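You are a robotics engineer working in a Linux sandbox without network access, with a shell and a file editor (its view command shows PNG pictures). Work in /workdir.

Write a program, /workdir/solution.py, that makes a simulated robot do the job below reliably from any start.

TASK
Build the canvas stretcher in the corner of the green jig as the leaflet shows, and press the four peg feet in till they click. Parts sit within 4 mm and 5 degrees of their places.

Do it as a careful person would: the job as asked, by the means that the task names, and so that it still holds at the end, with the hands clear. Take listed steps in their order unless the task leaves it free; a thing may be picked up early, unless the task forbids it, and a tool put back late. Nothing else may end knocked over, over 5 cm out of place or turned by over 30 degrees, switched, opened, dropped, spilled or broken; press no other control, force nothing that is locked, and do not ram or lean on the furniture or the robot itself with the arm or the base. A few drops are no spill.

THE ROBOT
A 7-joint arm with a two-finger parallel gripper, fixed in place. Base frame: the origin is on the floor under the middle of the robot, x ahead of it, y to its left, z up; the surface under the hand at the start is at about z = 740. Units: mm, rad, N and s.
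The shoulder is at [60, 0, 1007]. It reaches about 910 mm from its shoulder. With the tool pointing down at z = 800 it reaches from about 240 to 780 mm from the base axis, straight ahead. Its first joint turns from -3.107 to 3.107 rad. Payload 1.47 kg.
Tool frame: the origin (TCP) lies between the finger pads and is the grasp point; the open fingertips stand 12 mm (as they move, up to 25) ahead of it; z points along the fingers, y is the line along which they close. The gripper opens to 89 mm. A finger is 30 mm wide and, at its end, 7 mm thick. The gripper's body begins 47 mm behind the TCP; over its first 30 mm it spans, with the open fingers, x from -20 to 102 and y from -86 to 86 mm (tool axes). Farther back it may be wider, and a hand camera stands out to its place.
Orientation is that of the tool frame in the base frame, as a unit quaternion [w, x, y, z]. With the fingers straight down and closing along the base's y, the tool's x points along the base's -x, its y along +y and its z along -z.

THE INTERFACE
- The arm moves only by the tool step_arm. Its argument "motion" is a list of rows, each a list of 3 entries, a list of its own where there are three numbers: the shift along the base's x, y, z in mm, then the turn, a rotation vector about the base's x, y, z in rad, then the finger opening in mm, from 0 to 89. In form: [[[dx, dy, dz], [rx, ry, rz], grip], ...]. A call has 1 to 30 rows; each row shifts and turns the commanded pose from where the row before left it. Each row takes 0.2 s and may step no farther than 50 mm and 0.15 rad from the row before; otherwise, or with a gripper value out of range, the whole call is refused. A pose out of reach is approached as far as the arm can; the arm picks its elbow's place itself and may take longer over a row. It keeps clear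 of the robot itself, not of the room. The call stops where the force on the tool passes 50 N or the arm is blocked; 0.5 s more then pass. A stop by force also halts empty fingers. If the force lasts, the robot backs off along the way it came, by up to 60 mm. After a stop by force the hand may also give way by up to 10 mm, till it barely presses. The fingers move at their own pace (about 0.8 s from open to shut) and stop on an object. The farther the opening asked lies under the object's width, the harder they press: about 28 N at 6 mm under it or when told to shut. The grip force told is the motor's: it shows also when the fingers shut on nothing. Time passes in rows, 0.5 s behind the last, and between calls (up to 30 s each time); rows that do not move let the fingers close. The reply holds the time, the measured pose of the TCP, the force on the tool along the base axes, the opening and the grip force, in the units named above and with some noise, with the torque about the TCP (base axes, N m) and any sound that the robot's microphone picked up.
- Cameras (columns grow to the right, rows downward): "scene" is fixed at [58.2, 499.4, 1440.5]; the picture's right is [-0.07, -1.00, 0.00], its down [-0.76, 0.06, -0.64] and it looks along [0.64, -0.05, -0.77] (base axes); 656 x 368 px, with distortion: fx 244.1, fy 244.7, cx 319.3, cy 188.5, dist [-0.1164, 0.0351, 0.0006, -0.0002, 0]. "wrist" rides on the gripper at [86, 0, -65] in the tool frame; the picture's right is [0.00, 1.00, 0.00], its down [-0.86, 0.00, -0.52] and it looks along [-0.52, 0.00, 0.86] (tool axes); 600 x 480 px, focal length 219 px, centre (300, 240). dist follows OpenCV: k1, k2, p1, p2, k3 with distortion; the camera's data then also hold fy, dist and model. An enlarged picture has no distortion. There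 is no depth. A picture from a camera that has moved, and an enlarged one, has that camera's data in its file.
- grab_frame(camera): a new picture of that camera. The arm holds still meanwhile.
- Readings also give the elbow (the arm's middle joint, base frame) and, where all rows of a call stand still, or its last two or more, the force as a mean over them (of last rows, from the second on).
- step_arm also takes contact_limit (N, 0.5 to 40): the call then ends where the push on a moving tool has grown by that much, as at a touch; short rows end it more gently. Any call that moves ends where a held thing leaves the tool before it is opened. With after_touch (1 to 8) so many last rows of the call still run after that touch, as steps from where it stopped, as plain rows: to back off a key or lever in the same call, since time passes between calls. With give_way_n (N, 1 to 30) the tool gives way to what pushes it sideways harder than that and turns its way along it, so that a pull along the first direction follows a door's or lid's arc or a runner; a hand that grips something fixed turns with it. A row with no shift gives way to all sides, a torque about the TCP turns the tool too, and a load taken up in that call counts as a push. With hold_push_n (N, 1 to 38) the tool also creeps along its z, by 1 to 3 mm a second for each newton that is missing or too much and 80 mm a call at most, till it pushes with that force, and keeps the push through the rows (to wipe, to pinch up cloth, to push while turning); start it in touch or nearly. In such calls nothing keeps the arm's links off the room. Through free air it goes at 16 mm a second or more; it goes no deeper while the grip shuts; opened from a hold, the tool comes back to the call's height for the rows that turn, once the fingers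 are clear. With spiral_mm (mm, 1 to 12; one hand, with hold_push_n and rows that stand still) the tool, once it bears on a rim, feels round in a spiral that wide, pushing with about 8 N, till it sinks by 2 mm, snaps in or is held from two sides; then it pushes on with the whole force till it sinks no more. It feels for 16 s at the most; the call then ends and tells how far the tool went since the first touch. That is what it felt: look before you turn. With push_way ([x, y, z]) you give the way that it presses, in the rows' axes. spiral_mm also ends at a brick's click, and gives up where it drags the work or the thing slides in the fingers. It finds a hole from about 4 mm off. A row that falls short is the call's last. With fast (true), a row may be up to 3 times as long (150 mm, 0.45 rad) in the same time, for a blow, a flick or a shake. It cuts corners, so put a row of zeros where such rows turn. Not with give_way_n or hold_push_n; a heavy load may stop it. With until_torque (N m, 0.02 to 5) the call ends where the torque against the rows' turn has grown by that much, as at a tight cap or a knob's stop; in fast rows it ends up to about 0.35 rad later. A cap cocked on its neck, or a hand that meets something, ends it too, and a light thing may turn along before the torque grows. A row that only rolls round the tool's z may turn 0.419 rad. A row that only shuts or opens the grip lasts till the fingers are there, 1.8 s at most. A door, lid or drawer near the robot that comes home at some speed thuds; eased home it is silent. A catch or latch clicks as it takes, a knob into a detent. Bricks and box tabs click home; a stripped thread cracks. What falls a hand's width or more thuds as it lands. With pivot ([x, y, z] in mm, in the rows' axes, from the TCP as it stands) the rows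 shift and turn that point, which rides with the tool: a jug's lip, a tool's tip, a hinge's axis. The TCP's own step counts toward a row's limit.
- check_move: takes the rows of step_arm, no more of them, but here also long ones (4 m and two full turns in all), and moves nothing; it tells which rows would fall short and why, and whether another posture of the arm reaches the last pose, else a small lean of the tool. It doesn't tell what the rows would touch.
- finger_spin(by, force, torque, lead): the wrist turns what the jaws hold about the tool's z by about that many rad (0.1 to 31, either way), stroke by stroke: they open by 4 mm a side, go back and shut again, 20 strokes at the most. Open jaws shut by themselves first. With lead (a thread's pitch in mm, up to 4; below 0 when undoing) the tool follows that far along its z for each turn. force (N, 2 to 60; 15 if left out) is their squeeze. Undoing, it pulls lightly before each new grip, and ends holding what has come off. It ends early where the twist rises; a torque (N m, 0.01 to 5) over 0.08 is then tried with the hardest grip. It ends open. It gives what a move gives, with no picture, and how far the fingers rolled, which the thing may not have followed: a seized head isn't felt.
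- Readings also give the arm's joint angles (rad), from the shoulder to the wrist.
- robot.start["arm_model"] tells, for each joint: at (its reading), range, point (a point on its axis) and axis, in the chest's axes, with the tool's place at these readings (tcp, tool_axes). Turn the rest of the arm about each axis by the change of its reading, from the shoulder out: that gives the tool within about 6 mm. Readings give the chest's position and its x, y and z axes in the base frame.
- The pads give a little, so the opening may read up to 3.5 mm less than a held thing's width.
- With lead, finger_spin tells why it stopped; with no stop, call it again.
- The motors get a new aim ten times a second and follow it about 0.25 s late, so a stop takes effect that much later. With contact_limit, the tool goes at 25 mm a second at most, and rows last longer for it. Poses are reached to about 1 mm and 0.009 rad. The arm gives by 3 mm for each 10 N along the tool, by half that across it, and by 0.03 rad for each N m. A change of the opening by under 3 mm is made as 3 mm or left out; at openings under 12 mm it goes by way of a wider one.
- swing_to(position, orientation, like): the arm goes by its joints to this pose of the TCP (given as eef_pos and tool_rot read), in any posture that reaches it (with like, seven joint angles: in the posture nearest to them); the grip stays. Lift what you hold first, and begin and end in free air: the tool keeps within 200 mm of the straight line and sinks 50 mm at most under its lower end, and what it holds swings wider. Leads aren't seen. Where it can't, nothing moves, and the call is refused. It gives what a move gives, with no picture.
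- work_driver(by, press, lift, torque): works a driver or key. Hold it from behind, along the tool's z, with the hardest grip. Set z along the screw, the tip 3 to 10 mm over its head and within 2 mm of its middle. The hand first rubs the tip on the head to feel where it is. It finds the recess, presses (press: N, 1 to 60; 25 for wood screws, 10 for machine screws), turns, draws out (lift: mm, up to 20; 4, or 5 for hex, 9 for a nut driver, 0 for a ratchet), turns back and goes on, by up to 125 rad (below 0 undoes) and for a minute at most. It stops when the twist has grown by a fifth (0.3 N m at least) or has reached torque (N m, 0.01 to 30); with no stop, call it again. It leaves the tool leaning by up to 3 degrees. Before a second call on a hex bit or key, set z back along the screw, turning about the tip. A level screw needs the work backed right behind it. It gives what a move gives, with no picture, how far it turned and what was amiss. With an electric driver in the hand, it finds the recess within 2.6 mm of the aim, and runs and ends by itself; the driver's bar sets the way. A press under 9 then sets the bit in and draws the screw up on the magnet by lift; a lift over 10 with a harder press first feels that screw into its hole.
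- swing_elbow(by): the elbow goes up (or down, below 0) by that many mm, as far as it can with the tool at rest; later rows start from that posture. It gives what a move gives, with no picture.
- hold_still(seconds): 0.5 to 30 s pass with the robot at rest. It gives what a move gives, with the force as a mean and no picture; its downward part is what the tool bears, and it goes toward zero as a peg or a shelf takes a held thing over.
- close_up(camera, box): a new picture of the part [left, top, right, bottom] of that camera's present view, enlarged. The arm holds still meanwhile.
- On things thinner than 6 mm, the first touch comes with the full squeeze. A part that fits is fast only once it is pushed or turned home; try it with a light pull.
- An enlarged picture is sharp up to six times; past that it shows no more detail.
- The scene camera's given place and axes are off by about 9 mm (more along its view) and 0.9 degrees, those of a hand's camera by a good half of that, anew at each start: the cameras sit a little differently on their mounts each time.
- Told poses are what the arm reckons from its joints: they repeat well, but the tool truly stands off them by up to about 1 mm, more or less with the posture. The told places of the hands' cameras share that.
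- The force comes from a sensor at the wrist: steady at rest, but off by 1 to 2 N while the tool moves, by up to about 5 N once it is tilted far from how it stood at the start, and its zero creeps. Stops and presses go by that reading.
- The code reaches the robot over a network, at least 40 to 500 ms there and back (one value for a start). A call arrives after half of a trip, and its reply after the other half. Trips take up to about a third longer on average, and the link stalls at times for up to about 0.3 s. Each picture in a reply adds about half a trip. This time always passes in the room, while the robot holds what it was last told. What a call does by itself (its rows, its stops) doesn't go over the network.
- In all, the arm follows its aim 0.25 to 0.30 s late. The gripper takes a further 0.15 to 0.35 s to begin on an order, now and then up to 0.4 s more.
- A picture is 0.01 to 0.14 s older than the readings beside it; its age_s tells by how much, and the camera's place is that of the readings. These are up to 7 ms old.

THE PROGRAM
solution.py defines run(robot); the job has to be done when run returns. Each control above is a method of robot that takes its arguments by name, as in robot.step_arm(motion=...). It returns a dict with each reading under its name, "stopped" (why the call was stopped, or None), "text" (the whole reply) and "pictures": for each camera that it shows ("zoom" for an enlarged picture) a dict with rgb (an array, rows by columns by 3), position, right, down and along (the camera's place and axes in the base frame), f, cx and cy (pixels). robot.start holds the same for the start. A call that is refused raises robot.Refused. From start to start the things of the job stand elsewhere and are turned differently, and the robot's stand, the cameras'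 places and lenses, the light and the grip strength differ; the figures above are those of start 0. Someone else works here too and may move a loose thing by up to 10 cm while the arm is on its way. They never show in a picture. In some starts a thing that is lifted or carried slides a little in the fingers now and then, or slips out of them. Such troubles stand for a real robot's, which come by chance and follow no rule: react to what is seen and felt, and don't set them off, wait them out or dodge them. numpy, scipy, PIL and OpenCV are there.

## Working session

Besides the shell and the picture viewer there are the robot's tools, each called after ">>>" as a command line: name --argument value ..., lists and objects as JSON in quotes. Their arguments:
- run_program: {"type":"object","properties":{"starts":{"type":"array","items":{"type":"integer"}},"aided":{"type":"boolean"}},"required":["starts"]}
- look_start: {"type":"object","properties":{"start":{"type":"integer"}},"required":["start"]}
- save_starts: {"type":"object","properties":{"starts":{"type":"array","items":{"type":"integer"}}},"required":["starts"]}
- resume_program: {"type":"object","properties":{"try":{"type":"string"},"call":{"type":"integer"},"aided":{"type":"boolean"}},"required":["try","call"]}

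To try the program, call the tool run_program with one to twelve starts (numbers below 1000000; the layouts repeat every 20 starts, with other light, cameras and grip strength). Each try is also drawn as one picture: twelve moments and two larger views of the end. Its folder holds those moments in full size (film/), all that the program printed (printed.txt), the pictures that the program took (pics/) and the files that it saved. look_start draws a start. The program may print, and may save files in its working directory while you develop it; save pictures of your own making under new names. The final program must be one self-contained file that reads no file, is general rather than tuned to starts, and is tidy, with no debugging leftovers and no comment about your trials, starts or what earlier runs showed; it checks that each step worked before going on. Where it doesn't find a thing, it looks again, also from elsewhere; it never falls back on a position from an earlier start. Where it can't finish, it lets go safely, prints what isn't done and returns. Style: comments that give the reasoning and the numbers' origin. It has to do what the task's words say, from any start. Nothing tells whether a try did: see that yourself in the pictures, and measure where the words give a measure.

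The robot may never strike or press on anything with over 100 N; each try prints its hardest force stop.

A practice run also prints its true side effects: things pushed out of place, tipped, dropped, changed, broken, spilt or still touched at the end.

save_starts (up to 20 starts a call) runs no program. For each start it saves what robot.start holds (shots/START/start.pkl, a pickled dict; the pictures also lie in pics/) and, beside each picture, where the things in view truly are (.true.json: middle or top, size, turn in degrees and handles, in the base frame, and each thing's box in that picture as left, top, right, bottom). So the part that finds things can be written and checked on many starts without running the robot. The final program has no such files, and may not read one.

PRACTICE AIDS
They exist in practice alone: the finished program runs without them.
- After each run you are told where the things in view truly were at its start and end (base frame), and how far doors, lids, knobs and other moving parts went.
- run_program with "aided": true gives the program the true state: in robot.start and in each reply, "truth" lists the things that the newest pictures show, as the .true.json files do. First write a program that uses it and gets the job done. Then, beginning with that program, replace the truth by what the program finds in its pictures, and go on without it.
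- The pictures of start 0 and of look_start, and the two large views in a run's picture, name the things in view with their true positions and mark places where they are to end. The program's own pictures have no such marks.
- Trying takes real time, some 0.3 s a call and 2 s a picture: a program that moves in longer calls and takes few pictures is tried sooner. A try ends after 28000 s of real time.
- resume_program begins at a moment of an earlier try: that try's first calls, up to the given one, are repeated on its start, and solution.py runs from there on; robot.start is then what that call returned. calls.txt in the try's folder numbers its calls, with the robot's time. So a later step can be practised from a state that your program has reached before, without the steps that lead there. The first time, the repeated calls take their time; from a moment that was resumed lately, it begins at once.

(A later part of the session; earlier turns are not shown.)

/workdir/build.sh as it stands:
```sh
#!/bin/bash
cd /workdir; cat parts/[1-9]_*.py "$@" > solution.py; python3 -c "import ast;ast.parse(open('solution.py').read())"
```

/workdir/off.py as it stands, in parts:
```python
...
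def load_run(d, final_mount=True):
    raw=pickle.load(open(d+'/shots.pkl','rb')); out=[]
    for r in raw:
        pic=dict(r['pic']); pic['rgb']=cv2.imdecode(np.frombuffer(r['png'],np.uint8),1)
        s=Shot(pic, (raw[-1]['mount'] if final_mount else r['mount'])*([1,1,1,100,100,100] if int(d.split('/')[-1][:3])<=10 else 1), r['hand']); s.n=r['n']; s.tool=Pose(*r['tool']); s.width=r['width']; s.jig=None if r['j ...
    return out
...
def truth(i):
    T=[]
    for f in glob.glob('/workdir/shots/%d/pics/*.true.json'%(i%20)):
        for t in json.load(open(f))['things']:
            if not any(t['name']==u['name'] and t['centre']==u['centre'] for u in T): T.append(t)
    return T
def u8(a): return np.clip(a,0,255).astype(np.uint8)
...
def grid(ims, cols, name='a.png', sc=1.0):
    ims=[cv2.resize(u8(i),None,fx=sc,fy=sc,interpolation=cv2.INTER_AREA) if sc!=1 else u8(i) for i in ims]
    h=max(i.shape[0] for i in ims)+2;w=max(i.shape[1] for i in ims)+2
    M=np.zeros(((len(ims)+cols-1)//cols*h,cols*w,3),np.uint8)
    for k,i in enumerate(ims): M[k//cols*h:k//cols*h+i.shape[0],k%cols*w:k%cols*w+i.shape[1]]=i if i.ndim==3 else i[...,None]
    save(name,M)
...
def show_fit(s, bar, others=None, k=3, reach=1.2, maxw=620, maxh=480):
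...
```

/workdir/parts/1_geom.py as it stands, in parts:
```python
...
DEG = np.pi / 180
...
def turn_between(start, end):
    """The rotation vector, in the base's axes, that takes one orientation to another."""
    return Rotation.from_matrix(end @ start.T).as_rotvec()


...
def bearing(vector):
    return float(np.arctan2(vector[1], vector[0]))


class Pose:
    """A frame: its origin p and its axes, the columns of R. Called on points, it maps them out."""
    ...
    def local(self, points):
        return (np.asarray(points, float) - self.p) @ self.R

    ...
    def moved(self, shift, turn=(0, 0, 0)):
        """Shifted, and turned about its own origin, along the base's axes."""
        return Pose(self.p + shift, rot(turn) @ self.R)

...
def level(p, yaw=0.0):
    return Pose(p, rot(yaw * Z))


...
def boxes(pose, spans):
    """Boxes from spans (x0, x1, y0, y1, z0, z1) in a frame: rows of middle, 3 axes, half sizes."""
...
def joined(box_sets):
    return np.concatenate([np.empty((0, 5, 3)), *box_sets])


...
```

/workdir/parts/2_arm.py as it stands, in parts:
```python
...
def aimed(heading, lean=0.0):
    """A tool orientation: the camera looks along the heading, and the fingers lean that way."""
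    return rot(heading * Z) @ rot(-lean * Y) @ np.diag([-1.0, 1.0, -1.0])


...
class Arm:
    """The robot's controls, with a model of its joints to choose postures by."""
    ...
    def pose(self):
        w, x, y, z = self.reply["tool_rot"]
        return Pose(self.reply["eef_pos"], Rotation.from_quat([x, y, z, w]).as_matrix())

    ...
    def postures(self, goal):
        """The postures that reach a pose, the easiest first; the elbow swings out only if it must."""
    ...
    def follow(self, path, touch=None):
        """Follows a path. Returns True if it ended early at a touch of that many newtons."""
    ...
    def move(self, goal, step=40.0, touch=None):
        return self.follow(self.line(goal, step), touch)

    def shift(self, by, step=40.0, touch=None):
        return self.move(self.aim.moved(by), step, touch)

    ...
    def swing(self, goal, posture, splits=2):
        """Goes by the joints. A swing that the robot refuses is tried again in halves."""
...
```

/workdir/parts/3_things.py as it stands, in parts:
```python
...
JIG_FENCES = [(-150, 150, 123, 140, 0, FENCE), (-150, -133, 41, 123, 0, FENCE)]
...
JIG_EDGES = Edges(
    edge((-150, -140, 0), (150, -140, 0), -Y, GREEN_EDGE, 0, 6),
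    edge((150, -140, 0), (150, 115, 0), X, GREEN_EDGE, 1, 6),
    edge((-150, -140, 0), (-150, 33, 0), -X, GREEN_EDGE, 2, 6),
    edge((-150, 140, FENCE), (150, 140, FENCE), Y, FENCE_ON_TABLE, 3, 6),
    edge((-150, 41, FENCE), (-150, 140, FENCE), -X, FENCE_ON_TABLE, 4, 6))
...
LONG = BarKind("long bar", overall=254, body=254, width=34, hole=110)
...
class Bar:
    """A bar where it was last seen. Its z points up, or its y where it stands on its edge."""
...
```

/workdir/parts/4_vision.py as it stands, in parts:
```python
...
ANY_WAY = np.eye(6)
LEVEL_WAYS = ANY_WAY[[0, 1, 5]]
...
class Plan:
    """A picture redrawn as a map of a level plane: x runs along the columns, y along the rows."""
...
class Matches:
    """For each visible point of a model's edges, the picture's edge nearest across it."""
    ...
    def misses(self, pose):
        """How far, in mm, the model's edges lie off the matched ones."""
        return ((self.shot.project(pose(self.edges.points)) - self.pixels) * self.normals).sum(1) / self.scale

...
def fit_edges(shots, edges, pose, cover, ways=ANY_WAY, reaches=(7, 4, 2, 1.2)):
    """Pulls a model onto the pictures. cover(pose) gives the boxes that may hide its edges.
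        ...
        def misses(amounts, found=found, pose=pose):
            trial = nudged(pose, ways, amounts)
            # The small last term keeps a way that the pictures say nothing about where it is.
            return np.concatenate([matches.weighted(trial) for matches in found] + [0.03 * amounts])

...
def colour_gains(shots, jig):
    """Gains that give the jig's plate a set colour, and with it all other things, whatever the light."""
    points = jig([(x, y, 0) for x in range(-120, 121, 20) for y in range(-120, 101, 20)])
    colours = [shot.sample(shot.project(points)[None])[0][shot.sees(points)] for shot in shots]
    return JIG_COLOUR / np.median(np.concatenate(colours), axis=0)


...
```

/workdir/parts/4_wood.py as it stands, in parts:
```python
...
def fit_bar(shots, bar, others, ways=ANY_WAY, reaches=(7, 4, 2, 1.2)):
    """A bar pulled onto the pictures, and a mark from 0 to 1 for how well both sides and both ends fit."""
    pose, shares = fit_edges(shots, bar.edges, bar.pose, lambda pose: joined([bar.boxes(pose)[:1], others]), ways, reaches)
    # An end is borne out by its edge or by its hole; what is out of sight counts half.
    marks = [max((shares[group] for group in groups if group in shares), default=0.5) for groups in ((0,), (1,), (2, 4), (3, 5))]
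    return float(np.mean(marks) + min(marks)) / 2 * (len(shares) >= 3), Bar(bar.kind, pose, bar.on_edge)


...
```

```bash
cd /workdir && cat runs/011_start0/printed.txt | head -60; sed -n 40,175p runs/011_start0/log.txt | cut -c1-190
```

```text
jig [420.51 364.47 760.24] -45.07 [ 3.04  1.37  5.51 -0.4  -0.    0.47]
   peg foot [716.9 291.3 749.6] 103 tilt 91
   peg foot [775.8 238.4 749.7] 138 tilt 87
   peg foot [563.5 -10.  750. ] 178 tilt 83
   peg foot [656.4  63.8 756.2] -127 tilt 86
   short bar [581.2 208.5 755.8] 45 tilt 0
   short bar [552.4  92.4 756.4] 52 tilt 0
   long bar [242.5 506.9 756.9] 49 tilt 0
   cross brace [207.1 540.7 757.6] 49 tilt 0
   long bar [171.4 598.1 757.4] 49 tilt 0
bias [-0.88 -0.86  0.  ] yaw 0.3
long bar off [[13.07, -18.56], [13.07, -16.39]] jig [420.41 364.31 760.24] -45.15
{'l': 0.69}
long bar off [[1.47, -16.78], [1.47, -15.56]] jig [418.96 365.79 760.24] -44.81
{'l': 0.62}
long bar off [[1.44, -17.89], [1.44, -17.24]] jig [419.18 366.13 760.24] -44.8
{'l': 0.69}
bias [ 1.5  -1.46 -0.  ] yaw -0.52
short bar off [[8.3, -48.58], [6.45, -48.57]] jig [417.5  367.26 760.24] -44.37
{'l': 0.69, 's': 0.99}
short bar off [[0.89, -46.09], [1.29, -46.09]] jig [417.9  367.55 760.24] -44.4
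{'l': 0.65, 's': 0.68}
short bar off [[3.68, -5.63], [-0.13, -5.55]] jig [417.77 367.3  760.24] -44.42
{'l': 0.69, 's': 0.68}
bias [ 0.49 -0.53  0.  ] yaw 0.47
short bar off [[1.55, -49.48], [-0.63, -49.38]] jig [417.74 367.5  760.24] -44.43
{'l': 0.65, 's': 0.68}
short bar off [[1.5, -1.3], [0.2, -1.25]] jig [417.93 367.1  760.24] -44.4
{'l': 0.65, 's': 0.67}
short bar off [[2.38, -1.38], [-0.58, -1.3]] jig [417.68 367.4  760.24] -44.42
{'l': 0.72, 's': 0.67}
bias [ 0.86 -0.87 -0.  ] yaw 0.09
cross brace off [[-2.61, -24.27], [-2.96, -24.27]] jig [417.72 367.56 760.24] -44.42
{'l': 0.69, 's': 0.69, 'c': 0.69}
cross brace off [[-2.42, -0.86], [-0.43, -0.88]] jig [417.65 367.7  760.24] -44.41
{'l': 0.65, 's': 0.69, 'c': 0.69}
cross brace off [[-0.95, -0.79], [-1.07, -0.79]] jig [417.89 367.59 760.24] -44.42
{'l': 0.65, 's': 0.69, 'c': 0.69}
Traceback (most recent call last):
  File "solution.py", line 1588, in run
    b.build_frame()
    ~~~~~~~~~~~~~^^
  File "solution.py", line 1539, in build_frame
    self.settle_bar(bar, place_of)
    ~~~~~~~~~~~~~~~^^^^^^^^^^^^^^^
  File "solution.py", line 1515, in settle_bar
    self.measure_work()
    ~~~~~~~~~~~~~~~~~^^
  File "solution.py", line 1210, in measure_work
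    self._move_jig(self.find_jig([shot])[0])
                   ~~~~~~~~~~~~~^^^^^^^^
  File "solution.py", line 1152, in find_jig
    raise Trouble("the green jig is nowhere to be seen")
<run_path>.Trouble: the green jig is nowhere to be seen
46 58s step_arm n5 d[-71.3 160.7  21.9] w0.46 g89  -> [229.8, 536.8, 1002.3] F [-0.3, -0.1, 0.3] w 88.4 q   
47 close_up {'camera': 'wrist', 'box': [0, 0, 426, 341]}
48 60s swing_to  -> [54.9, 580.3, 979.7] F [-0.4, 0.2, 1.1] w 88.4 q [ 1.7  0.2  0.1  1.8 -0.7  1.   1.6]  
49 close_up {'camera': 'wrist', 'box': [76, 0, 554, 382]}
51 79s step_arm n5 d[  55.1   14.2 -118.5] w0.62 g89  -> [109.9, 594.8, 863.0] F [-0.5, 0.8, 1.7] w 88.7 q   
52 close_up {'camera': 'wrist', 'box': [220, 0, 528, 246]}
54 82s step_arm n6 d[ 154.7 -122.8   35.7] w0.70 g89  -> [263.1, 471.2, 896.3] F [-0.5, 0.0, -0.1] w 88.4 q   
55 close_up {'camera': 'wrist', 'box': [125, 116, 424, 355]}
56 85s step_arm n1 d[0. 0. 0.] w0.00 g58  -> [263.9, 472.0, 895.6] F [0.0, 0.3, 0.2] w 57.5 q   
57 87s swing_to  -> [178.9, 434.4, 849.8] F [0.0, 0.0, 0.0] w 57.5 q [ 1.3  0.1  0.   2.3 -0.   0.7  0.5]  
58 88s step_arm n1 d[  0.4  -0.3 -28.7] w0.01 g58  -> [180.3, 433.9, 821.7] F [0.0, 0.2, -0.2] w 57.5 q   
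59 close_up {'camera': 'wrist', 'box': [58, 0, 434, 301]}
60 89s step_arm n2 d[  0.5   0.3 -17. ] w0.00 g58  -> [180.3, 433.8, 804.4] F [0.2, 0.1, 0.1] w 57.5 q   
61 90s step_arm n1 d[-0.4  0.5 -0.2] w0.01 g58  -> [180.2, 434.9, 804.5] F [-0.3, 0.0, 0.2] w 57.5 q   
62 91s step_arm n1 d[-0.4 -0.4 -0.3] w0.00 g58  -> [179.2, 434.4, 804.3] F [-0.2, 0.0, 0.0] w 57.5 q   
63 92s step_arm n1 d[ 0.4  0.  -0.1] w0.00 g58  -> [179.3, 434.4, 804.3] F [0.0, 0.2, 0.0] w 57.5 q   
64 95s step_arm n10 d[  0.   0. -28.] w0.00 g58 {'contact_limit': 4.0} -> [180.1, 434.2, 775.6] F [0.0, 0.0, 0.4] w 57.5 q   
65 97s step_arm n1 d[0. 0. 0.] w0.00 g0  -> [179.8, 433.9, 775.6] F [0.2, 0.2, 0.3] w 34.0 q   
67 102s step_arm n18 d[373.7 -80.8  29.7] w1.50 g0  -> [554.0, 353.3, 806.3] F [0.0, 0.0, -0.9] w 34.0 q   
68 grab_frame {'camera': 'wrist'}
69 103s step_arm n1 d[ 1.7 -1.7  0. ] w0.01 g0  -> [555.8, 352.1, 806.2] F [-0.1, 0.0, -0.6] w 34.0 q   
70 104s step_arm n4 d[  0.    0.  -13.5] w0.00 g0 {'contact_limit': 4.0} -> [555.1, 352.1, 792.3] F [-0.1, -0.2, -0.6] w 34.0 q   
71 107s step_arm n13 d[  0.   0. -10.] w0.00 g0 {'contact_limit': 3.0} -> [555.7, 352.2, 790.0] F [0.0, -0.2, 0.5] w 34.0 q  {'stopped in row 7': "the force on the tool changed by as much as
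72 108s step_arm n1 d[0. 0. 0.] w0.00 g48  -> [555.6, 352.2, 790.0] F [-0.1, 0.0, 0.0] w 48.3 q   
73 109s step_arm n3 d[ 0.  0. 45.] w0.00 g48  -> [555.0, 352.2, 835.0] F [-0.1, -0.1, 0.0] w 48.3 q   
74 111s step_arm n1 d[ 0.   0.  15.2] w0.00 g48  -> [555.3, 352.0, 850.8] F [0.2, 0.0, 0.4] w 48.3 q   
75 113s swing_to  -> [382.7, 326.1, 986.4] F [-0.3, 0.1, 0.2] w 48.3 q [ 0.8 -0.2 -0.   2.2 -0.   0.9  0. ]  
76 close_up {'camera': 'wrist', 'box': [141, 21, 451, 269]}
77 116s step_arm n1 d[0. 0. 0.] w0.00 g50  -> [383.0, 326.4, 986.1] F [-0.3, 0.0, 0.4] w 48.3 q   
78 118s swing_to  -> [488.0, 421.1, 849.8] F [0.1, -0.2, 0.1] w 48.3 q [ 0.8  0.6  0.   1.6 -0.   1.   1.6]  
79 119s step_arm n1 d[-0.2 -0.8 -9.6] w0.00 g50  -> [488.3, 419.1, 841.0] F [0.2, -0.1, 0.2] w 48.3 q   
80 120s step_arm n2 d[  0.   0. -17.] w0.00 g50  -> [487.6, 419.7, 823.9] F [-0.3, 0.1, 0.2] w 48.3 q   
81 121s step_arm n1 d[ 0.2  0.5 -0.5] w0.00 g50  -> [487.5, 419.6, 823.6] F [-0.2, -0.1, 0.0] w 48.3 q   
82 122s step_arm n1 d[ 0.3  0.6 -0.3] w0.00 g50  -> [487.5, 420.7, 822.3] F [-0.3, -0.1, -0.1] w 48.3 q   
83 123s step_arm n1 d[ 0.3 -0.3  0.8] w0.00 g50  -> [488.9, 420.7, 824.0] F [-0.1, 0.0, 0.2] w 48.3 q   
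84 124s step_arm n1 d[-0.8 -0.3 -0.6] w0.00 g50  -> [487.4, 419.6, 822.4] F [0.0, 0.4, 0.0] w 48.3 q   
85 127s step_arm n10 d[  0.   0. -28.] w0.00 g50 {'contact_limit': 4.0} -> [488.2, 419.7, 794.6] F [-0.3, -0.1, 0.2] w 48.3 q   
86 129s step_arm n1 d[0. 0. 0.] w0.00 g0  -> [488.3, 419.7, 794.9] F [-0.2, -0.2, 0.3] w 34.0 q   
87 131s step_arm n9 d[-9.1  8.9  0.5] w0.01 g0 {'contact_limit': 3.0} -> [480.2, 427.9, 795.8] F [1.8, -2.0, 0.2] w 34.0 q   
88 132s step_arm n1 d[-1.3  1.3 -0.6] w0.00 g0  -> [479.8, 429.0, 795.7] F [2.8, -2.2, 0.7] w 34.0 q   
89 133s step_arm n1 d[-0.9  0.5 -0.5] w0.00 g0  -> [479.7, 429.0, 795.8] F [3.5, -3.4, 1.2] w 34.0 q   
90 134s step_arm n1 d[-0.9  0.5 -0.6] w0.00 g0  -> [478.5, 429.4, 795.2] F [3.3, -3.0, 1.5] w 34.0 q   
91 136s step_arm n9 d[10.3 10.2  0. ] w0.00 g0 {'contact_limit': 3.0} -> [479.8, 431.9, 795.0] F [1.6, -1.5, -0.1] w 34.0 q  {'stopped in row 4': "the force on the tool changed by as much as
92 137s step_arm n1 d[0. 0. 0.] w0.00 g50  -> [477.6, 433.2, 793.8] F [-0.3, 0.1, 0.0] w 49.6 q   
93 138s step_arm n3 d[ 0.  0. 45.] w0.00 g50  -> [477.4, 433.0, 838.9] F [0.0, -0.2, -0.2] w 49.6 q   
94 139s step_arm n1 d[ 0.   0.  11.7] w0.00 g50  -> [477.5, 432.9, 850.7] F [0.0, 0.0, -0.2] w 49.6 q   
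95 142s swing_to  -> [382.7, 326.5, 986.1] F [-0.2, 0.0, 0.4] w 49.6 q [ 0.8 -0.2  0.   2.2 -0.   0.9  0. ]  
96 close_up {'camera': 'wrist', 'box': [142, 22, 450, 269]}
97 146s swing_to  -> [479.5, 430.9, 850.2] F [0.0, 0.0, 0.1] w 49.6 q [ 0.8  0.6  0.   1.6 -0.   1.   1.6]  
98 147s step_arm n1 d[ -0.8   0.4 -10. ] w0.00 g50  -> [478.2, 431.4, 840.1] F [-0.1, -0.1, 0.1] w 49.6 q   
99 148s step_arm n2 d[  0.   0. -17.] w0.00 g50  -> [478.4, 431.7, 823.1] F [0.0, 0.1, 0.3] w 49.6 q   
100 149s step_arm n1 d[ 0.3 -0.3  0.1] w0.00 g50  -> [478.9, 431.6, 823.1] F [0.3, -0.1, 0.2] w 49.6 q   
101 152s step_arm n10 d[  0.   0. -28.] w0.00 g50 {'contact_limit': 4.0} -> [478.5, 431.4, 795.5] F [0.3, 0.0, 0.0] w 49.6 q   
102 153s step_arm n1 d[0. 0. 0.] w0.00 g0  -> [478.7, 431.5, 795.9] F [-0.3, -0.3, 0.6] w 34.0 q   
103 155s step_arm n2 d[-1.3  1.4  0.7] w0.00 g0 {'contact_limit': 3.0} -> [478.4, 431.5, 795.9] F [0.9, -0.5, 0.2] w 34.0 q  {'stopped in row 2': "the force on the tool changed by as much as
104 156s step_arm n1 d[0. 0. 0.] w0.00 g50  -> [478.4, 431.5, 795.9] F [-0.1, -0.1, 0.0] w 50.0 q   
105 157s step_arm n3 d[ 0.  0. 45.] w0.00 g50  -> [477.6, 431.0, 839.5] F [0.0, -0.2, -0.1] w 50.0 q   
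106 158s step_arm n1 d[0.  0.  9.5] w0.00 g50  -> [477.5, 431.8, 849.5] F [-0.2, 0.0, 0.0] w 50.0 q   
107 161s swing_to  -> [381.8, 327.4, 986.9] F [0.0, 0.3, 0.8] w 50.0 q [ 0.8 -0.2  0.   2.2  0.   0.9 -0. ]  
108 close_up {'camera': 'wrist', 'box': [142, 24, 449, 269]}
109 165s swing_to  -> [478.0, 430.6, 849.8] F [-0.1, 0.0, -0.2] w 50.0 q [ 0.8  0.6 -0.   1.6  0.   1.   1.6]  
110 166s step_arm n1 d[-0.1  0.1 -9.6] w0.00 g50  -> [478.1, 431.0, 840.8] F [-0.1, 0.4, 0.2] w 50.0 q   
111 167s step_arm n2 d[  0.   0. -17.] w0.00 g50  -> [477.6, 430.4, 823.9] F [-0.4, 0.2, 0.1] w 50.0 q   
112 168s step_arm n1 d[ 0.3  0.2 -0.5] w0.00 g50  -> [477.6, 430.4, 823.4] F [-0.2, 0.0, 0.2] w 50.0 q   
113 170s step_arm n10 d[  0.   0. -28.] w0.00 g50 {'contact_limit': 4.0} -> [478.2, 430.9, 795.2] F [-0.1, 0.2, 0.2] w 50.0 q   
114 172s step_arm n1 d[0. 0. 0.] w0.00 g0  -> [478.1, 430.8, 795.5] F [0.0, 0.1, 0.4] w 34.0 q   
115 174s step_arm n2 d[-1.3  0.8  1. ] w0.01 g0 {'contact_limit': 3.0} -> [478.0, 431.0, 796.0] F [1.8, -1.3, 0.3] w 34.0 q   
116 175s step_arm n1 d[-0.9  0.6 -0.2] w0.00 g0  -> [477.9, 430.8, 795.8] F [3.0, -1.8, 0.3] w 34.0 q   
117 176s step_arm n1 d[-0.8  0.7 -0.1] w0.00 g0  -> [477.2, 431.0, 795.8] F [2.9, -2.7, 0.1] w 34.0 q   
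118 176s step_arm n1 d[-0.2  0.6 -0.1] w0.00 g0  -> [477.2, 432.0, 795.7] F [2.6, -2.4, -0.1] w 34.0 q   
119 177s step_arm n1 d[-0.2 -0.2  0. ] w0.01 g0  -> [477.1, 432.0, 795.7] F [2.3, -3.1, 0.0] w 34.0 q   
120 179s step_arm n9 d[10.3 10.3  0. ] w0.00 g0 {'contact_limit': 3.0} -> [480.3, 436.3, 795.6] F [1.7, -1.4, 0.1] w 34.0 q  {'stopped in row 6': "the force on the tool changed by as much as
121 181s step_arm n1 d[0. 0. 0.] w0.00 g50  -> [479.2, 437.5, 795.4] F [0.0, 0.1, 0.1] w 50.3 q   
122 182s step_arm n3 d[ 0.  0. 45.] w0.00 g50  -> [478.5, 437.8, 840.9] F [0.0, 0.3, -0.3] w 50.3 q   
123 183s step_arm n1 d[0.  0.  9.9] w0.00 g50  -> [479.0, 436.8, 850.4] F [0.0, 0.0, 0.0] w 50.3 q   
124 186s swing_to  -> [382.1, 328.2, 986.5] F [-0.2, -0.1, 0.7] w 50.3 q [ 0.7 -0.2  0.1  2.2  0.   0.9 -0. ]  
125 close_up {'camera': 'wrist', 'box': [143, 23, 451, 269]}
126 189s swing_to  -> [454.9, 293.8, 860.0] F [-0.5, 0.6, 0.8] w 50.3 q [ 0.6  0.1  0.   2.4 -1.1  0.3  1.6]  
127 close_up {'camera': 'wrist', 'box': [255, 34, 547, 268]}
128 192s swing_to  -> [585.5, 103.1, 896.2] F [-0.2, 0.0, 0.0] w 50.3 q [ 0.2  0.3  0.   1.9 -0.   1.   0. ]  
129 close_up {'camera': 'wrist', 'box': [1, 32, 316, 283]}
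130 194s step_arm n1 d[0. 0. 0.] w0.00 g58  -> [585.3, 103.0, 896.0] F [-0.1, 0.1, 0.0] w 58.5 q   
132 196s step_arm n5 d[ 19.2 128.3 -75.1] w0.59 g58  -> [604.5, 231.3, 821.2] F [0.2, 0.1, 0.6] w 58.5 q   
133 close_up {'camera': 'wrist', 'box': [144, 127, 444, 367]}
134 198s step_arm n2 d[ -0.1   0.4 -17. ] w0.00 g58  -> [604.3, 232.0, 803.9] F [0.0, 0.0, 0.2] w 58.5 q   
135 200s step_arm n10 d[  0.   0. -28.] w0.00 g58 {'contact_limit': 4.0} -> [603.6, 231.9, 775.4] F [-0.1, 0.2, 0.1] w 58.5 q   
136 202s step_arm n1 d[0. 0. 0.] w0.00 g0  -> [603.8, 232.1, 775.9] F [0.1, 0.2, 0.2] w 34.0 q   
138 207s step_arm n21 d[-266.7  204.3   42.4] w0.01 g0  -> [337.3, 435.5, 818.2] F [0.0, 0.0, -0.4] w 34.0 q   
139 close_up {'camera': 'wrist', 'box': [118, 140, 470, 422]}
140 208s step_arm n1 d[0. 0. 0.] w0.00 g0  -> [337.1, 436.2, 817.9] F [0.1, 0.1, -0.6] w 34.0 q   
141 210s step_arm n7 d[  0.   0. -26.] w0.00 g0 {'contact_limit': 4.0} -> [337.3, 435.9, 792.7] F [-0.1, 0.0, -0.2] w 34.0 q   
142 213s step_arm n13 d[  0.   0. -10.] w0.00 g0 {'contact_limit': 3.0} -> [337.3, 436.2, 789.9] F [-0.3, 0.0, 0.3] w 34.0 q  {'stopped in row 7': "the force on the tool changed by as much a
143 214s step_arm n1 d[0. 0. 0.] w0.00 g48  -> [337.4, 436.2, 789.9] F [0.0, 0.1, 0.0] w 47.9 q   
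144 215s step_arm n3 d[ 0.  0. 45.] w0.00 g48  -> [336.5, 435.6, 834.5] F [-0.1, 0.0, 0.0] w 47.9 q   
146 217s step_arm n5 d[  42.4 -106.3  151.4] w0.17 g48  -> [379.2, 329.7, 986.5] F [-0.1, -0.1, 0.5] w 47.9 q   
147 close_up {'camera': 'wrist', 'box': [145, 24, 452, 269]}
148 220s step_arm n1 d[0. 0. 0.] w0.00 g50  -> [379.1, 329.6, 986.5] F [-0.1, 0.0, 0.4] w 50.7 q   
150 221s step_arm n5 d[ -65.3   82.7 -146.1] w0.17 g50  -> [313.9, 412.4, 840.4] F [-0.1, 0.3, 0.0] w 50.7 q   
151 222s step_arm n2 d[  0.   0. -17.] w0.00 g50  -> [313.7, 412.1, 823.4] F [-0.2, 0.1, 0.1] w 50.7 q   
152 223s step_arm n1 d[ 1.   0.3 -0.1] w0.01 g50  -> [314.8, 412.6, 823.2] F [-0.2, 0.0, 0.3] w 50.7 q   
153 226s step_arm n10 d[  0.   0. -28.] w0.00 g50 {'contact_limit': 4.0} -> [315.1, 412.3, 795.3] F [-0.1, 0.2, 0.2] w 50.7 q   
154 228s step_arm n1 d[0. 0. 0.] w0.00 g0  -> [315.1, 412.2, 795.1] F [-0.1, 0.5, 0.3] w 34.0 q   
155 230s step_arm n6 d[-6.2  4.9  0.2] w0.00 g0 {'contact_limit': 3.0} -> [308.4, 417.3, 795.3] F [-0.2, 0.0, 0.2] w 34.0 q   
156 230s step_arm n1 d[1.  0.2 0. ] w0.01 g0  -> [309.5, 416.9, 795.8] F [-0.4, 0.1, 0.6] w 34.0 q   
157 231s step_arm n1 d[ 0.1  0.5 -0.4] w0.00 g0  -> [309.6, 418.0, 795.4] F [-0.3, -0.7, 2.4] w 34.0 q   
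158 232s step_arm n1 d[ 0.  -0.3 -0.1] w0.00 g0  -> [309.7, 418.1, 795.4] F [-0.2, -0.2, 2.6] w 34.0 q   
159 233s step_arm n1 d[-0.  -0.4 -0.1] w0.00 g0  -> [309.8, 417.7, 795.7] F [-0.1, 1.4, 2.8] w 34.0 q   
160 235s step_arm n26 d[31.9 32.6  0. ] w0.00 g0 {'contact_limit': 3.0} -> [312.0, 418.9, 795.3] F [-0.1, 0.3, -0.2] w 34.0 q  {'stopped in row 4': "the force on the tool changed by as much 
161 236s step_arm n1 d[0. 0. 0.] w0.00 g50  -> [312.1, 418.8, 794.4] F [-0.1, 0.0, 0.1] w 50.0 q   
162 237s step_arm n3 d[ 0.  0. 45.] w0.00 g50  -> [311.5, 418.8, 839.7] F [-0.1, 0.1, 0.0] w 50.0 q   
164 239s step_arm n5 d[ 67.4 -89.1 146.6] w0.17 g50  -> [379.3, 329.6, 986.2] F [-0.4, 0.1, 0.7] w 50.0 q   
165 close_up {'camera': 'wrist', 'box': [142, 21, 453, 270]}
167 243s step_arm n5 d[ -66.9   89.2 -146.1] w0.17 g50  -> [313.0, 418.8, 840.6] F [-0.2, -0.1, 0.1] w 50.0 q   
168 244s step_arm n2 d[  0.   0. -17.] w0.00 g50  -> [312.7, 418.4, 823.7] F [0.0, 0.0, -0.1] w 50.0 q   
169 245s step_arm n1 d[-0.1  0.5 -0.4] w0.00 g50  -> [312.0, 419.8, 823.1] F [-0.2, -0.1, 0.0] w 50.0 q   
170 246s step_arm n1 d[ 0.5 -0.6  0.1] w0.01 g50  -> [312.2, 419.8, 823.1] F [-0.2, -0.1, 0.1] w 50.0 q   
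171 247s step_arm n1 d[ 0.3 -0.6  0.1] w0.00 g50  -> [312.8, 418.6, 822.9] F [-0.2, 0.0, 0.1] w 50.0 q   
172 248s step_arm n1 d[-0.2  0.3  0.3] w0.00 g50  -> [313.0, 418.7, 823.1] F [-0.3, 0.1, 0.0] w 50.0 q   
173 251s step_arm n10 d[  0.   0. -28.] w0.00 g50 {'contact_limit': 4.0} -> [312.2, 419.1, 795.3] F [-0.2, 0.0, 0.1] w 50.0 q   
174 252s step_arm n1 d[0. 0. 0.] w0.00 g0  -> [312.4, 418.6, 795.6] F [-0.2, 0.2, 0.0] w 34.0 q   
175 254s step_arm n2 d[-1.3  1.3  0.4] w0.01 g0 {'contact_limit': 3.0} -> [311.3, 420.1, 795.6] F [-0.2, -0.1, 0.1] w 34.0 q   
176 254s step_arm n1 d[ 0.4 -0.3  0.2] w0.00 g0  -> [311.3, 420.1, 795.6] F [-0.1, 0.1, 0.2] w 34.0 q   
177 255s step_arm n1 d[ 0.4 -0.3  0.2] w0.00 g0  -> [312.2, 418.9, 795.9] F [-0.2, 0.2, 0.3] w 34.0 q   
178 256s step_arm n1 d[-0.3  0.7 -0.1] w0.00 g0  -> [312.1, 420.2, 795.5] F [-0.3, 0.4, 0.2] w 34.0 q   
179 257s step_arm n1 d[-0.2 -0.4  0.2] w0.00 g0  -> [312.2, 420.2, 795.5] F [-0.2, 0.3, 0.2] w 34.0 q   
180 263s step_arm n24 d[30.1 30.8  0. ] w0.00 g0 {'contact_limit': 3.0} -> [342.9, 450.3, 795.8] F [-0.5, 0.1, 0.7] w 34.0 q   
181 265s step_arm n8 d[2.2 2.2 0. ] w0.00 g0 {'contact_limit': 2.5} -> [345.3, 453.0, 795.6] F [-0.3, -0.3, 0.8] w 34.0 q   
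182 266s step_arm n1 d[0. 0. 0.] w0.00 g50  -> [345.3, 453.0, 795.6] F [-0.2, 0.2, -0.1] w 50.0 q   
183 268s step_arm n3 d[ 0.  0. 45.] w0.00 g50  -> [345.1, 453.2, 841.0] F [-0.1, 0.1, 0.0] w 50.0 q   
185 270s step_arm n5 d[  35.7 -122.6  145. ] w0.18 g50  -> [381.0, 331.3, 986.2] F [-0.3, 0.2, 0.5] w 50.0 q   
186 close_up {'camera': 'wrist', 'box': [140, 25, 448, 271]}
188 274s step_arm n5 d[ -35.3  122.1 -146.1] w0.17 g50  -> [345.7, 452.4, 841.3] F [-0.1, 0.2, 0.1] w 50.0 q   
189 276s step_arm n2 d[  0.   0. -17.] w0.00 g50  -> [345.1, 452.5, 823.9] F [-0.1, 0.1, -0.1] w 50.0 q   
190 277s step_arm n1 d[-0.3 -0.4 -0.5] w0.00 g50  -> [345.3, 452.5, 822.7] F [-0.2, 0.1, 0.0] w 50.0 q   
191 278s step_arm n1 d[-0.4 -0.4  0.4] w0.00 g50  -> [345.3, 452.5, 822.8] F [-0.1, 0.2, 0.0] w 50.0 q   
192 278s step_arm n1 d[-0.4 -0.4  0.4] w0.00 g50  -> [344.2, 451.7, 823.7] F [0.0, 0.0, 0.1] w 50.0 q   
```

View /workdir/runs/011_start0/film.png

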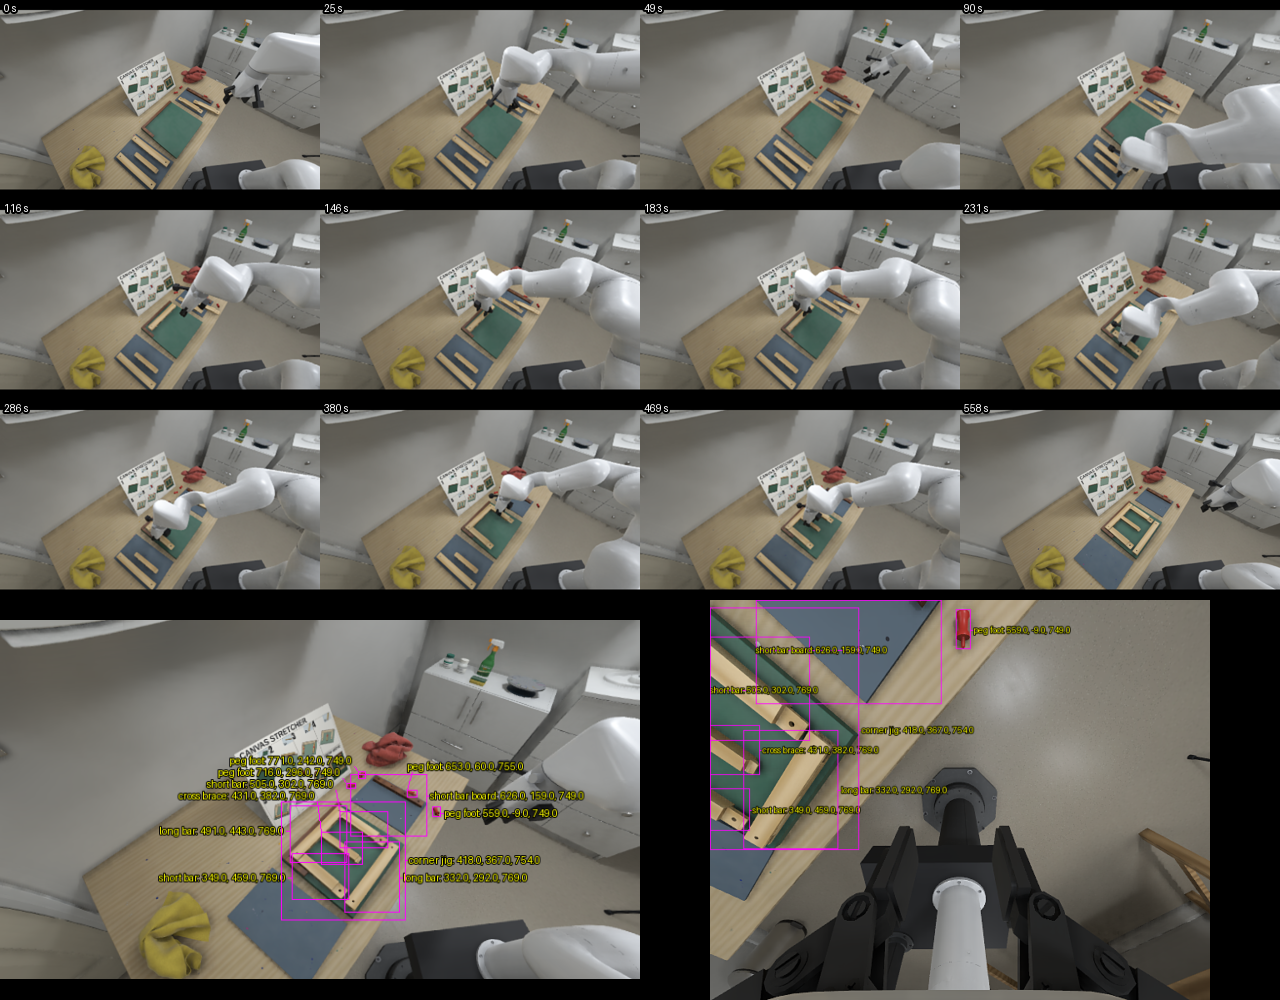

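```bash
cd /workdir && cat > tmp/t10.py <<'EOF'
from off import *
S=load_run('/workdir/runs/011_start0')
print([s.n for s in S])
by={s.n:s for s in S}
ims=[]
for n in (108,186):
    s=by[n]
    pl=Plan(s, s.jig.moved(18*Z), (-170,170,-20,160), 0.27)
    im=u8(pl.rgb)[::-1].copy()
    ims.append(im)
grid(ims,1)
EOF
./py tmp/t10.py
```

```text
[0, 2, 12, 14, 16, 18, 21, 25, 28, 32, 35, 38, 40, 42, 44, 47, 49, 52, 55, 59, 68, 76, 96, 108, 125, 127, 129, 133, 139, 147, 165, 186, 207, 209, 211, 215, 222, 229, 248, 264, 278, 280, 283, 287, 297, 304, 322, 336, 349, 351, 353, 357, 367, 375, 378, 381, 383, 386, 389, 391, 394]
```

View /workdir/tmp/a.png

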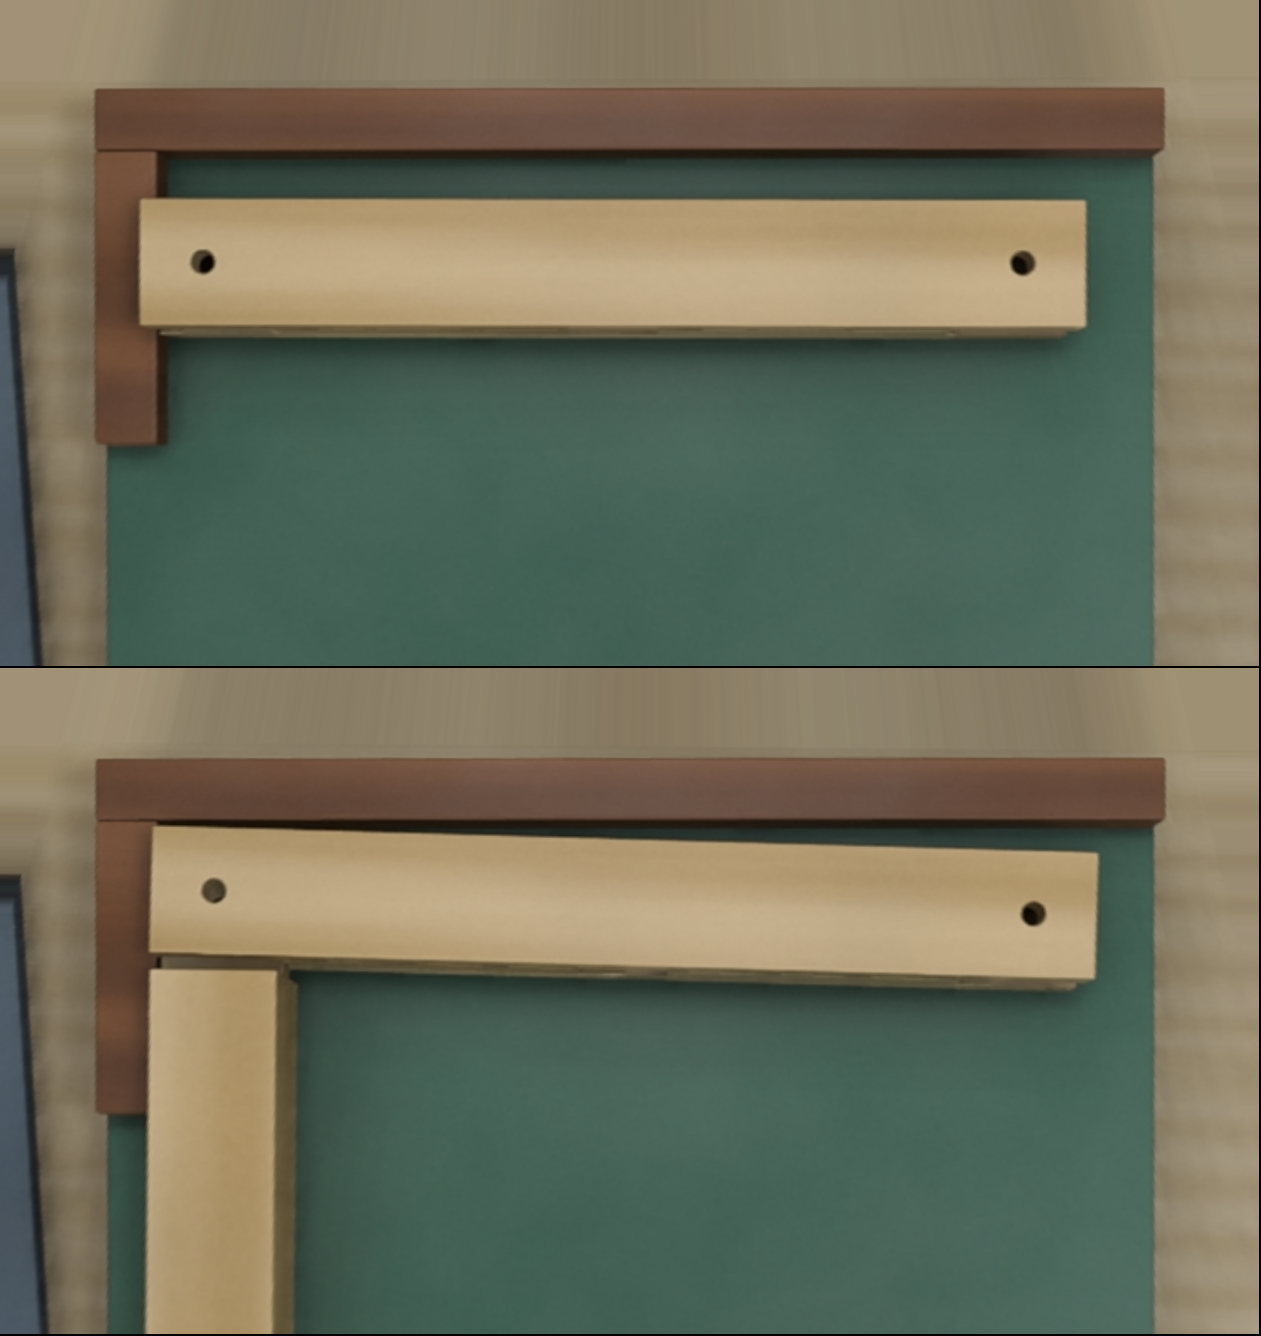

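```bash
cd /workdir && cat > tmp/t10.py <<'EOF'
from off import *
for i in range(0,20,3):
    T=truth(i)
    print(i, {t['name']:(t.get('size'),t['centre'][2]) for t in T if t['name'] in ('long bar','short bar','corner jig','cross brace')})
S=load_run('/workdir/runs/011_start0')
by={s.n:s for s in S}
g=colour_gains(S[2:6],S[-1].jig)
for s in S: s.rgb=(s.rgb*g).astype(np.float32)
ims=[]
for n in (76,108,):
    s=by[n]; jig=by[108].jig if n==108 else s.jig
    print(n,'eye',jig.local(s.eye).round(1))
    seen,shares=fit_edges([s],JIG_EDGES,jig,lambda _:joined([]),reaches=(6,3,1.2))
    print(' jig seen rel', jig.local(seen.p).round(2), (turn_between(jig.R,seen.R)@jig.R/DEG).round(2), shares)
    bar=Bar(LONG, jig@level([-6+(13 if n==76 else 1),106-17,9],np.pi))
    for ways in (LEVEL_WAYS,ANY_WAY):
        m,f=fit_bar([s],bar,boxes(jig,JIG_FENCES),ways,(4,2,1.2))
        print('  ',round(m,2),jig.local(f.pose.p).round(2),(turn_between(bar.pose.R,f.pose.R)@jig.R/DEG).round(2))
        mm=Matches(s,f.edges,f.pose,1.2,f.boxes()[:1]); ms=mm.misses(f.pose)
        print('    ',{int(g):(round(float(np.median(ms[mm.edges.group==g])),2),round(float(np.median(mm.contrast[mm.edges.group==g])),2)) for g in np.unique(mm.edges.group)})
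    ims.append(show_fit(s,f,maxw=1200))
grid(ims,1)
EOF
./py tmp/t10.py
```

```text
0 {'long bar': ([254.0, 34.0, 18.0], 755.0), 'cross brace': ([157.0, 24.0, 18.0], 755.0), 'short bar': ([203.0, 34.0, 18.0], 755.0), 'corner jig': ([300.0, 280.0, 28.0], 754.0)}
3 {'long bar': ([254.0, 34.0, 18.0], 755.0), 'cross brace': ([157.0, 24.0, 18.0], 755.0), 'short bar': ([203.0, 34.0, 18.0], 755.0), 'corner jig': ([300.0, 280.0, 28.0], 754.0)}
6 {'long bar': ([254.0, 34.0, 18.0], 755.0), 'cross brace': ([157.0, 24.0, 18.0], 755.0), 'short bar': ([203.0, 34.0, 18.0], 755.0), 'corner jig': ([300.0, 280.0, 28.0], 754.0)}
9 {'long bar': ([254.0, 34.0, 18.0], 755.0), 'cross brace': ([157.0, 24.0, 18.0], 755.0), 'short bar': ([203.0, 34.0, 18.0], 755.0), 'corner jig': ([300.0, 280.0, 28.0], 754.0)}
12 {'long bar': ([254.0, 34.0, 18.0], 755.0), 'cross brace': ([157.0, 24.0, 18.0], 755.0), 'short bar': ([203.0, 34.0, 18.0], 755.0), 'corner jig': ([300.0, 280.0, 28.0], 754.0)}
15 {'long bar': ([254.0, 34.0, 18.0], 755.0), 'cross brace': ([157.0, 24.0, 18.0], 755.0), 'short bar': ([203.0, 34.0, 18.0], 755.0)}
18 {'long bar': ([254.0, 34.0, 18.0], 755.0), 'cross brace': ([157.0, 24.0, 18.0], 755.0), 'short bar': ([203.0, 34.0, 18.0], 755.0)}
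76 eye [  2.3  17.3 299. ]
 jig seen rel [ 0.05 -0.18 -1.08] [-0.13 -0.07 -0.08] {np.int64(0): 1.0, np.int64(1): 1.0, np.int64(2): 1.0, np.int64(3): 1.0, np.int64(4): 1.0}
   1.0 [ 7.26 88.05  9.  ] [ 0.    0.   -0.55]
     {0: (-0.07, 0.65), 1: (-0.1, 0.48), 2: (-0.33, 0.65), 3: (-0.6, 0.9), 4: (-0.47, 0.9), 5: (-0.45, 0.89)}
   1.0 [ 7.05 87.79 10.04] [ 0.09 -0.07 -0.57]
     {0: (-0.01, 0.65), 1: (-0.01, 0.48), 2: (-0.0, 0.66), 3: (0.0, 0.9), 4: (-0.38, 0.88), 5: (-0.35, 0.81)}
108 eye [  2.3  16.9 300.4]
 jig seen rel [-0.09  0.4  -0.22] [-0.05 -0.1   0.01] {np.int64(0): 1.0, np.int64(1): 1.0, np.int64(2): 1.0, np.int64(3): 1.0, np.int64(4): 1.0}
   0.79 [-5.28 88.77  9.  ] [ 0.   0.  -0.1]
     {0: (-0.16, 0.66), 1: (-0.18, 0.43), 2: (-1.45, 0.66), 3: (-0.21, 0.61), 4: (-0.8, 0.97), 5: (-0.39, 0.81)}
   1.0 [-4.73 88.3  10.89] [ 0.22 -0.16 -0.15]
     {0: (-0.01, 0.66), 1: (0.0, 0.44), 2: (0.01, 0.66), 3: (-0.0, 0.61), 4: (-0.36, 0.91), 5: (-0.37, 0.79)}
```

View /workdir/tmp/a.png

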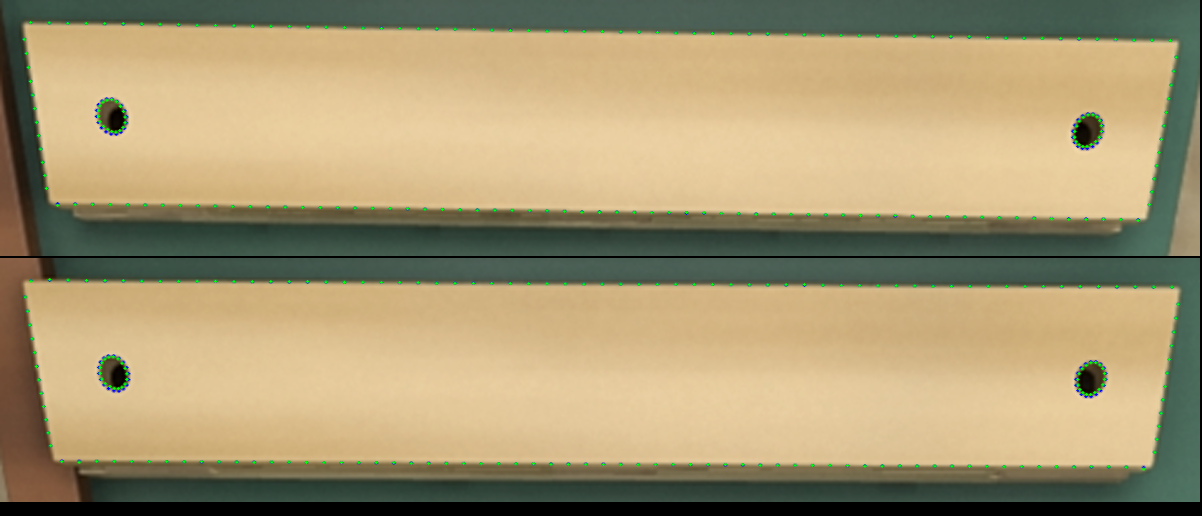

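```bash
cd /workdir && cat > parts/dev_fine.py <<'EOF'
def run(robot):
    arm = Arm(robot)
    goal = Pose([450, 200, 900], aimed(bearing(np.array([-450,-200]))))
    arm.swing(goal, arm.postures(goal)[0]); arm.move(goal)
    def rep(t):
        print(t, (arm.pose.p - arm.aim.p).round(1), (1000*turn_between(arm.aim.R, arm.pose.R)).round(0), end=' | ')
    def rel(): return (arm.pose.p - goal.p).round(1).tolist()
    for ax in (X, Y):
        out = []
        for s in [0.25]*10 + [-0.25]*10:
            arm.shift(s*ax); out.append(rel())
        print(ax, out)
    rng = np.random.default_rng(0)
    for mode in ('plain', 'slow', 'dither', 'still'):
        E = []
        for k in range(8):
            g = goal.moved(rng.uniform(-40, 40, 3), rng.uniform(-.3, .3)*Z)
            arm.move(g, step=40)
            if mode == 'slow':
                arm.shift(6*Z); arm.shift(-6*Z, step=0.5)
            if mode == 'dither':
                arm.follow([g.moved(a*np.array([np.cos(i*2.2), np.sin(i*2.2), (-1)**i*.7]), a*(-1)**i*.005*Z) for i, a in enumerate(np.linspace(3, 0, 14))])
            if mode == 'still':
                arm.follow([g]*12)
            E.append(np.r_[arm.pose.p - g.p, 1000*turn_between(g.R, arm.pose.R)])
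        print(mode, np.mean(E, 0).round(2), np.std(E, 0).round(2))
EOF
./build.sh parts/dev_fine.py
```

```text
(no output)
```

>>> run_program --starts '[0]'

```text
start 0: the program ran to its end; ended at 166 s after 106 calls; force stops 0; side effects: none; picture: runs/012_start0/film.png
truly, at the start (base frame, mm): long bar middle [172.0, 597.0, 755.0], turned -131.0 degrees; long bar middle [271.0, 517.0, 755.0], turned -131.0 degrees; cross brace middle [207.0, 541.0, 755.0], turned -131.0 degrees; short bar middle [582.0, 209.0, 755.0], turned -135.0 degrees; short bar middle [553.0, 92.0, 755.0], turned -128.0 degrees; peg foot middle [559.0, -9.0, 749.0], turned 0.0 degrees; peg foot middle [654.0, 60.0, 755.0], turned 54.0 degrees; peg foot middle [716.0, 296.0, 749.0], turned -76.0 degrees; peg foot middle [771.0, 242.0, 749.0], turned -43.0 degrees; corner jig middle [421.0, 364.0, 754.0], turned -45.0 degrees; short bar board middle [626.0, 159.0, 749.0], turned -45.0 degrees
truly, at the end (base frame, mm): long bar middle [172.0, 597.0, 755.0], turned -131.0 degrees; long bar middle [271.0, 517.0, 755.0], turned -131.0 degrees; cross brace middle [207.0, 541.0, 755.0], turned -131.0 degrees; short bar middle [582.0, 209.0, 755.0], turned -135.0 degrees; short bar middle [553.0, 92.0, 755.0], turned -128.0 degrees; peg foot middle [559.0, -9.0, 749.0], turned 0.0 degrees; peg foot middle [716.0, 296.0, 749.0], turned -76.0 degrees; peg foot middle [771.0, 242.0, 749.0], turned -43.0 degrees; corner jig middle [421.0, 364.0, 754.0], turned -45.0 degrees; short bar board middle [626.0, 159.0, 749.0], turned -45.0 degrees; stretcher leaflet middle [724.0, 499.0, 873.0], turned -47.0 degrees
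[1. 0. 0.] [[0.9, 0.6, 0.1], [0.9, 0.6, 0.0], [0.9, 0.6, 0.1], [0.9, 0.6, 0.1], [1.6, 0.9, -0.2], [1.7, 0.7, -0.2], [1.7, 0.7, -0.2], [1.7, 0.7, -0.2], [1.7, 0.7, -0.2], [1.7, 0.7, -0.2], [2.7, 0.3, 0.0], [1.6, 0.7, 0.1], [1.6, 0.6, -0.1], [1.6, 0.6, 0.0], [1.6, 0.6, 0.0], [0.8, 0.4, 0.2], [0.7, 0.5, 0.1], [0.7, 0.5, 0.1], [0.7, 0.5, 0.1], [0.7, 0.5, 0.1]]
[0. 1. 0.] [[0.7, 0.5, 0.1], [0.7, 0.5, 0.1], [0.7, 0.5, 0.1], [0.7, 0.5, 0.1], [0.7, 1.7, 0.0], [0.8, 1.6, 0.0], [0.8, 1.6, 0.0], [0.8, 1.6, 0.0], [-0.2, 2.7, 0.1], [-0.1, 2.5, 0.1], [-0.1, 2.5, 0.1], [-0.1, 2.5, 0.1], [0.0, 1.5, 0.0], [0.0, 1.7, 0.0], [0.0, 1.6, 0.0], [0.0, 1.6, 0.0], [0.0, 1.6, 0.0], [0.8, 0.6, 0.0], [0.7, 0.7, 0.0], [0.7, 0.7, 0.0]]
plain [ 0.35  0.69  0.16 -0.46  1.59 -2.1 ] [0.15 0.36 0.31 2.57 2.58 2.73]
slow [ 0.21  0.35  0.56 -1.72  0.99 -1.27] [0.19 0.14 0.35 0.9  2.18 1.84]
dither [ 0.96 -0.49  0.83  0.79  0.    0.4 ] [0.3  0.5  0.38 0.88 0.77 1.8 ]
still [ 1.07 -1.3   0.49  0.88 -2.08 -0.08] [0.27 0.22 0.32 1.08 1.5  2.93]
```

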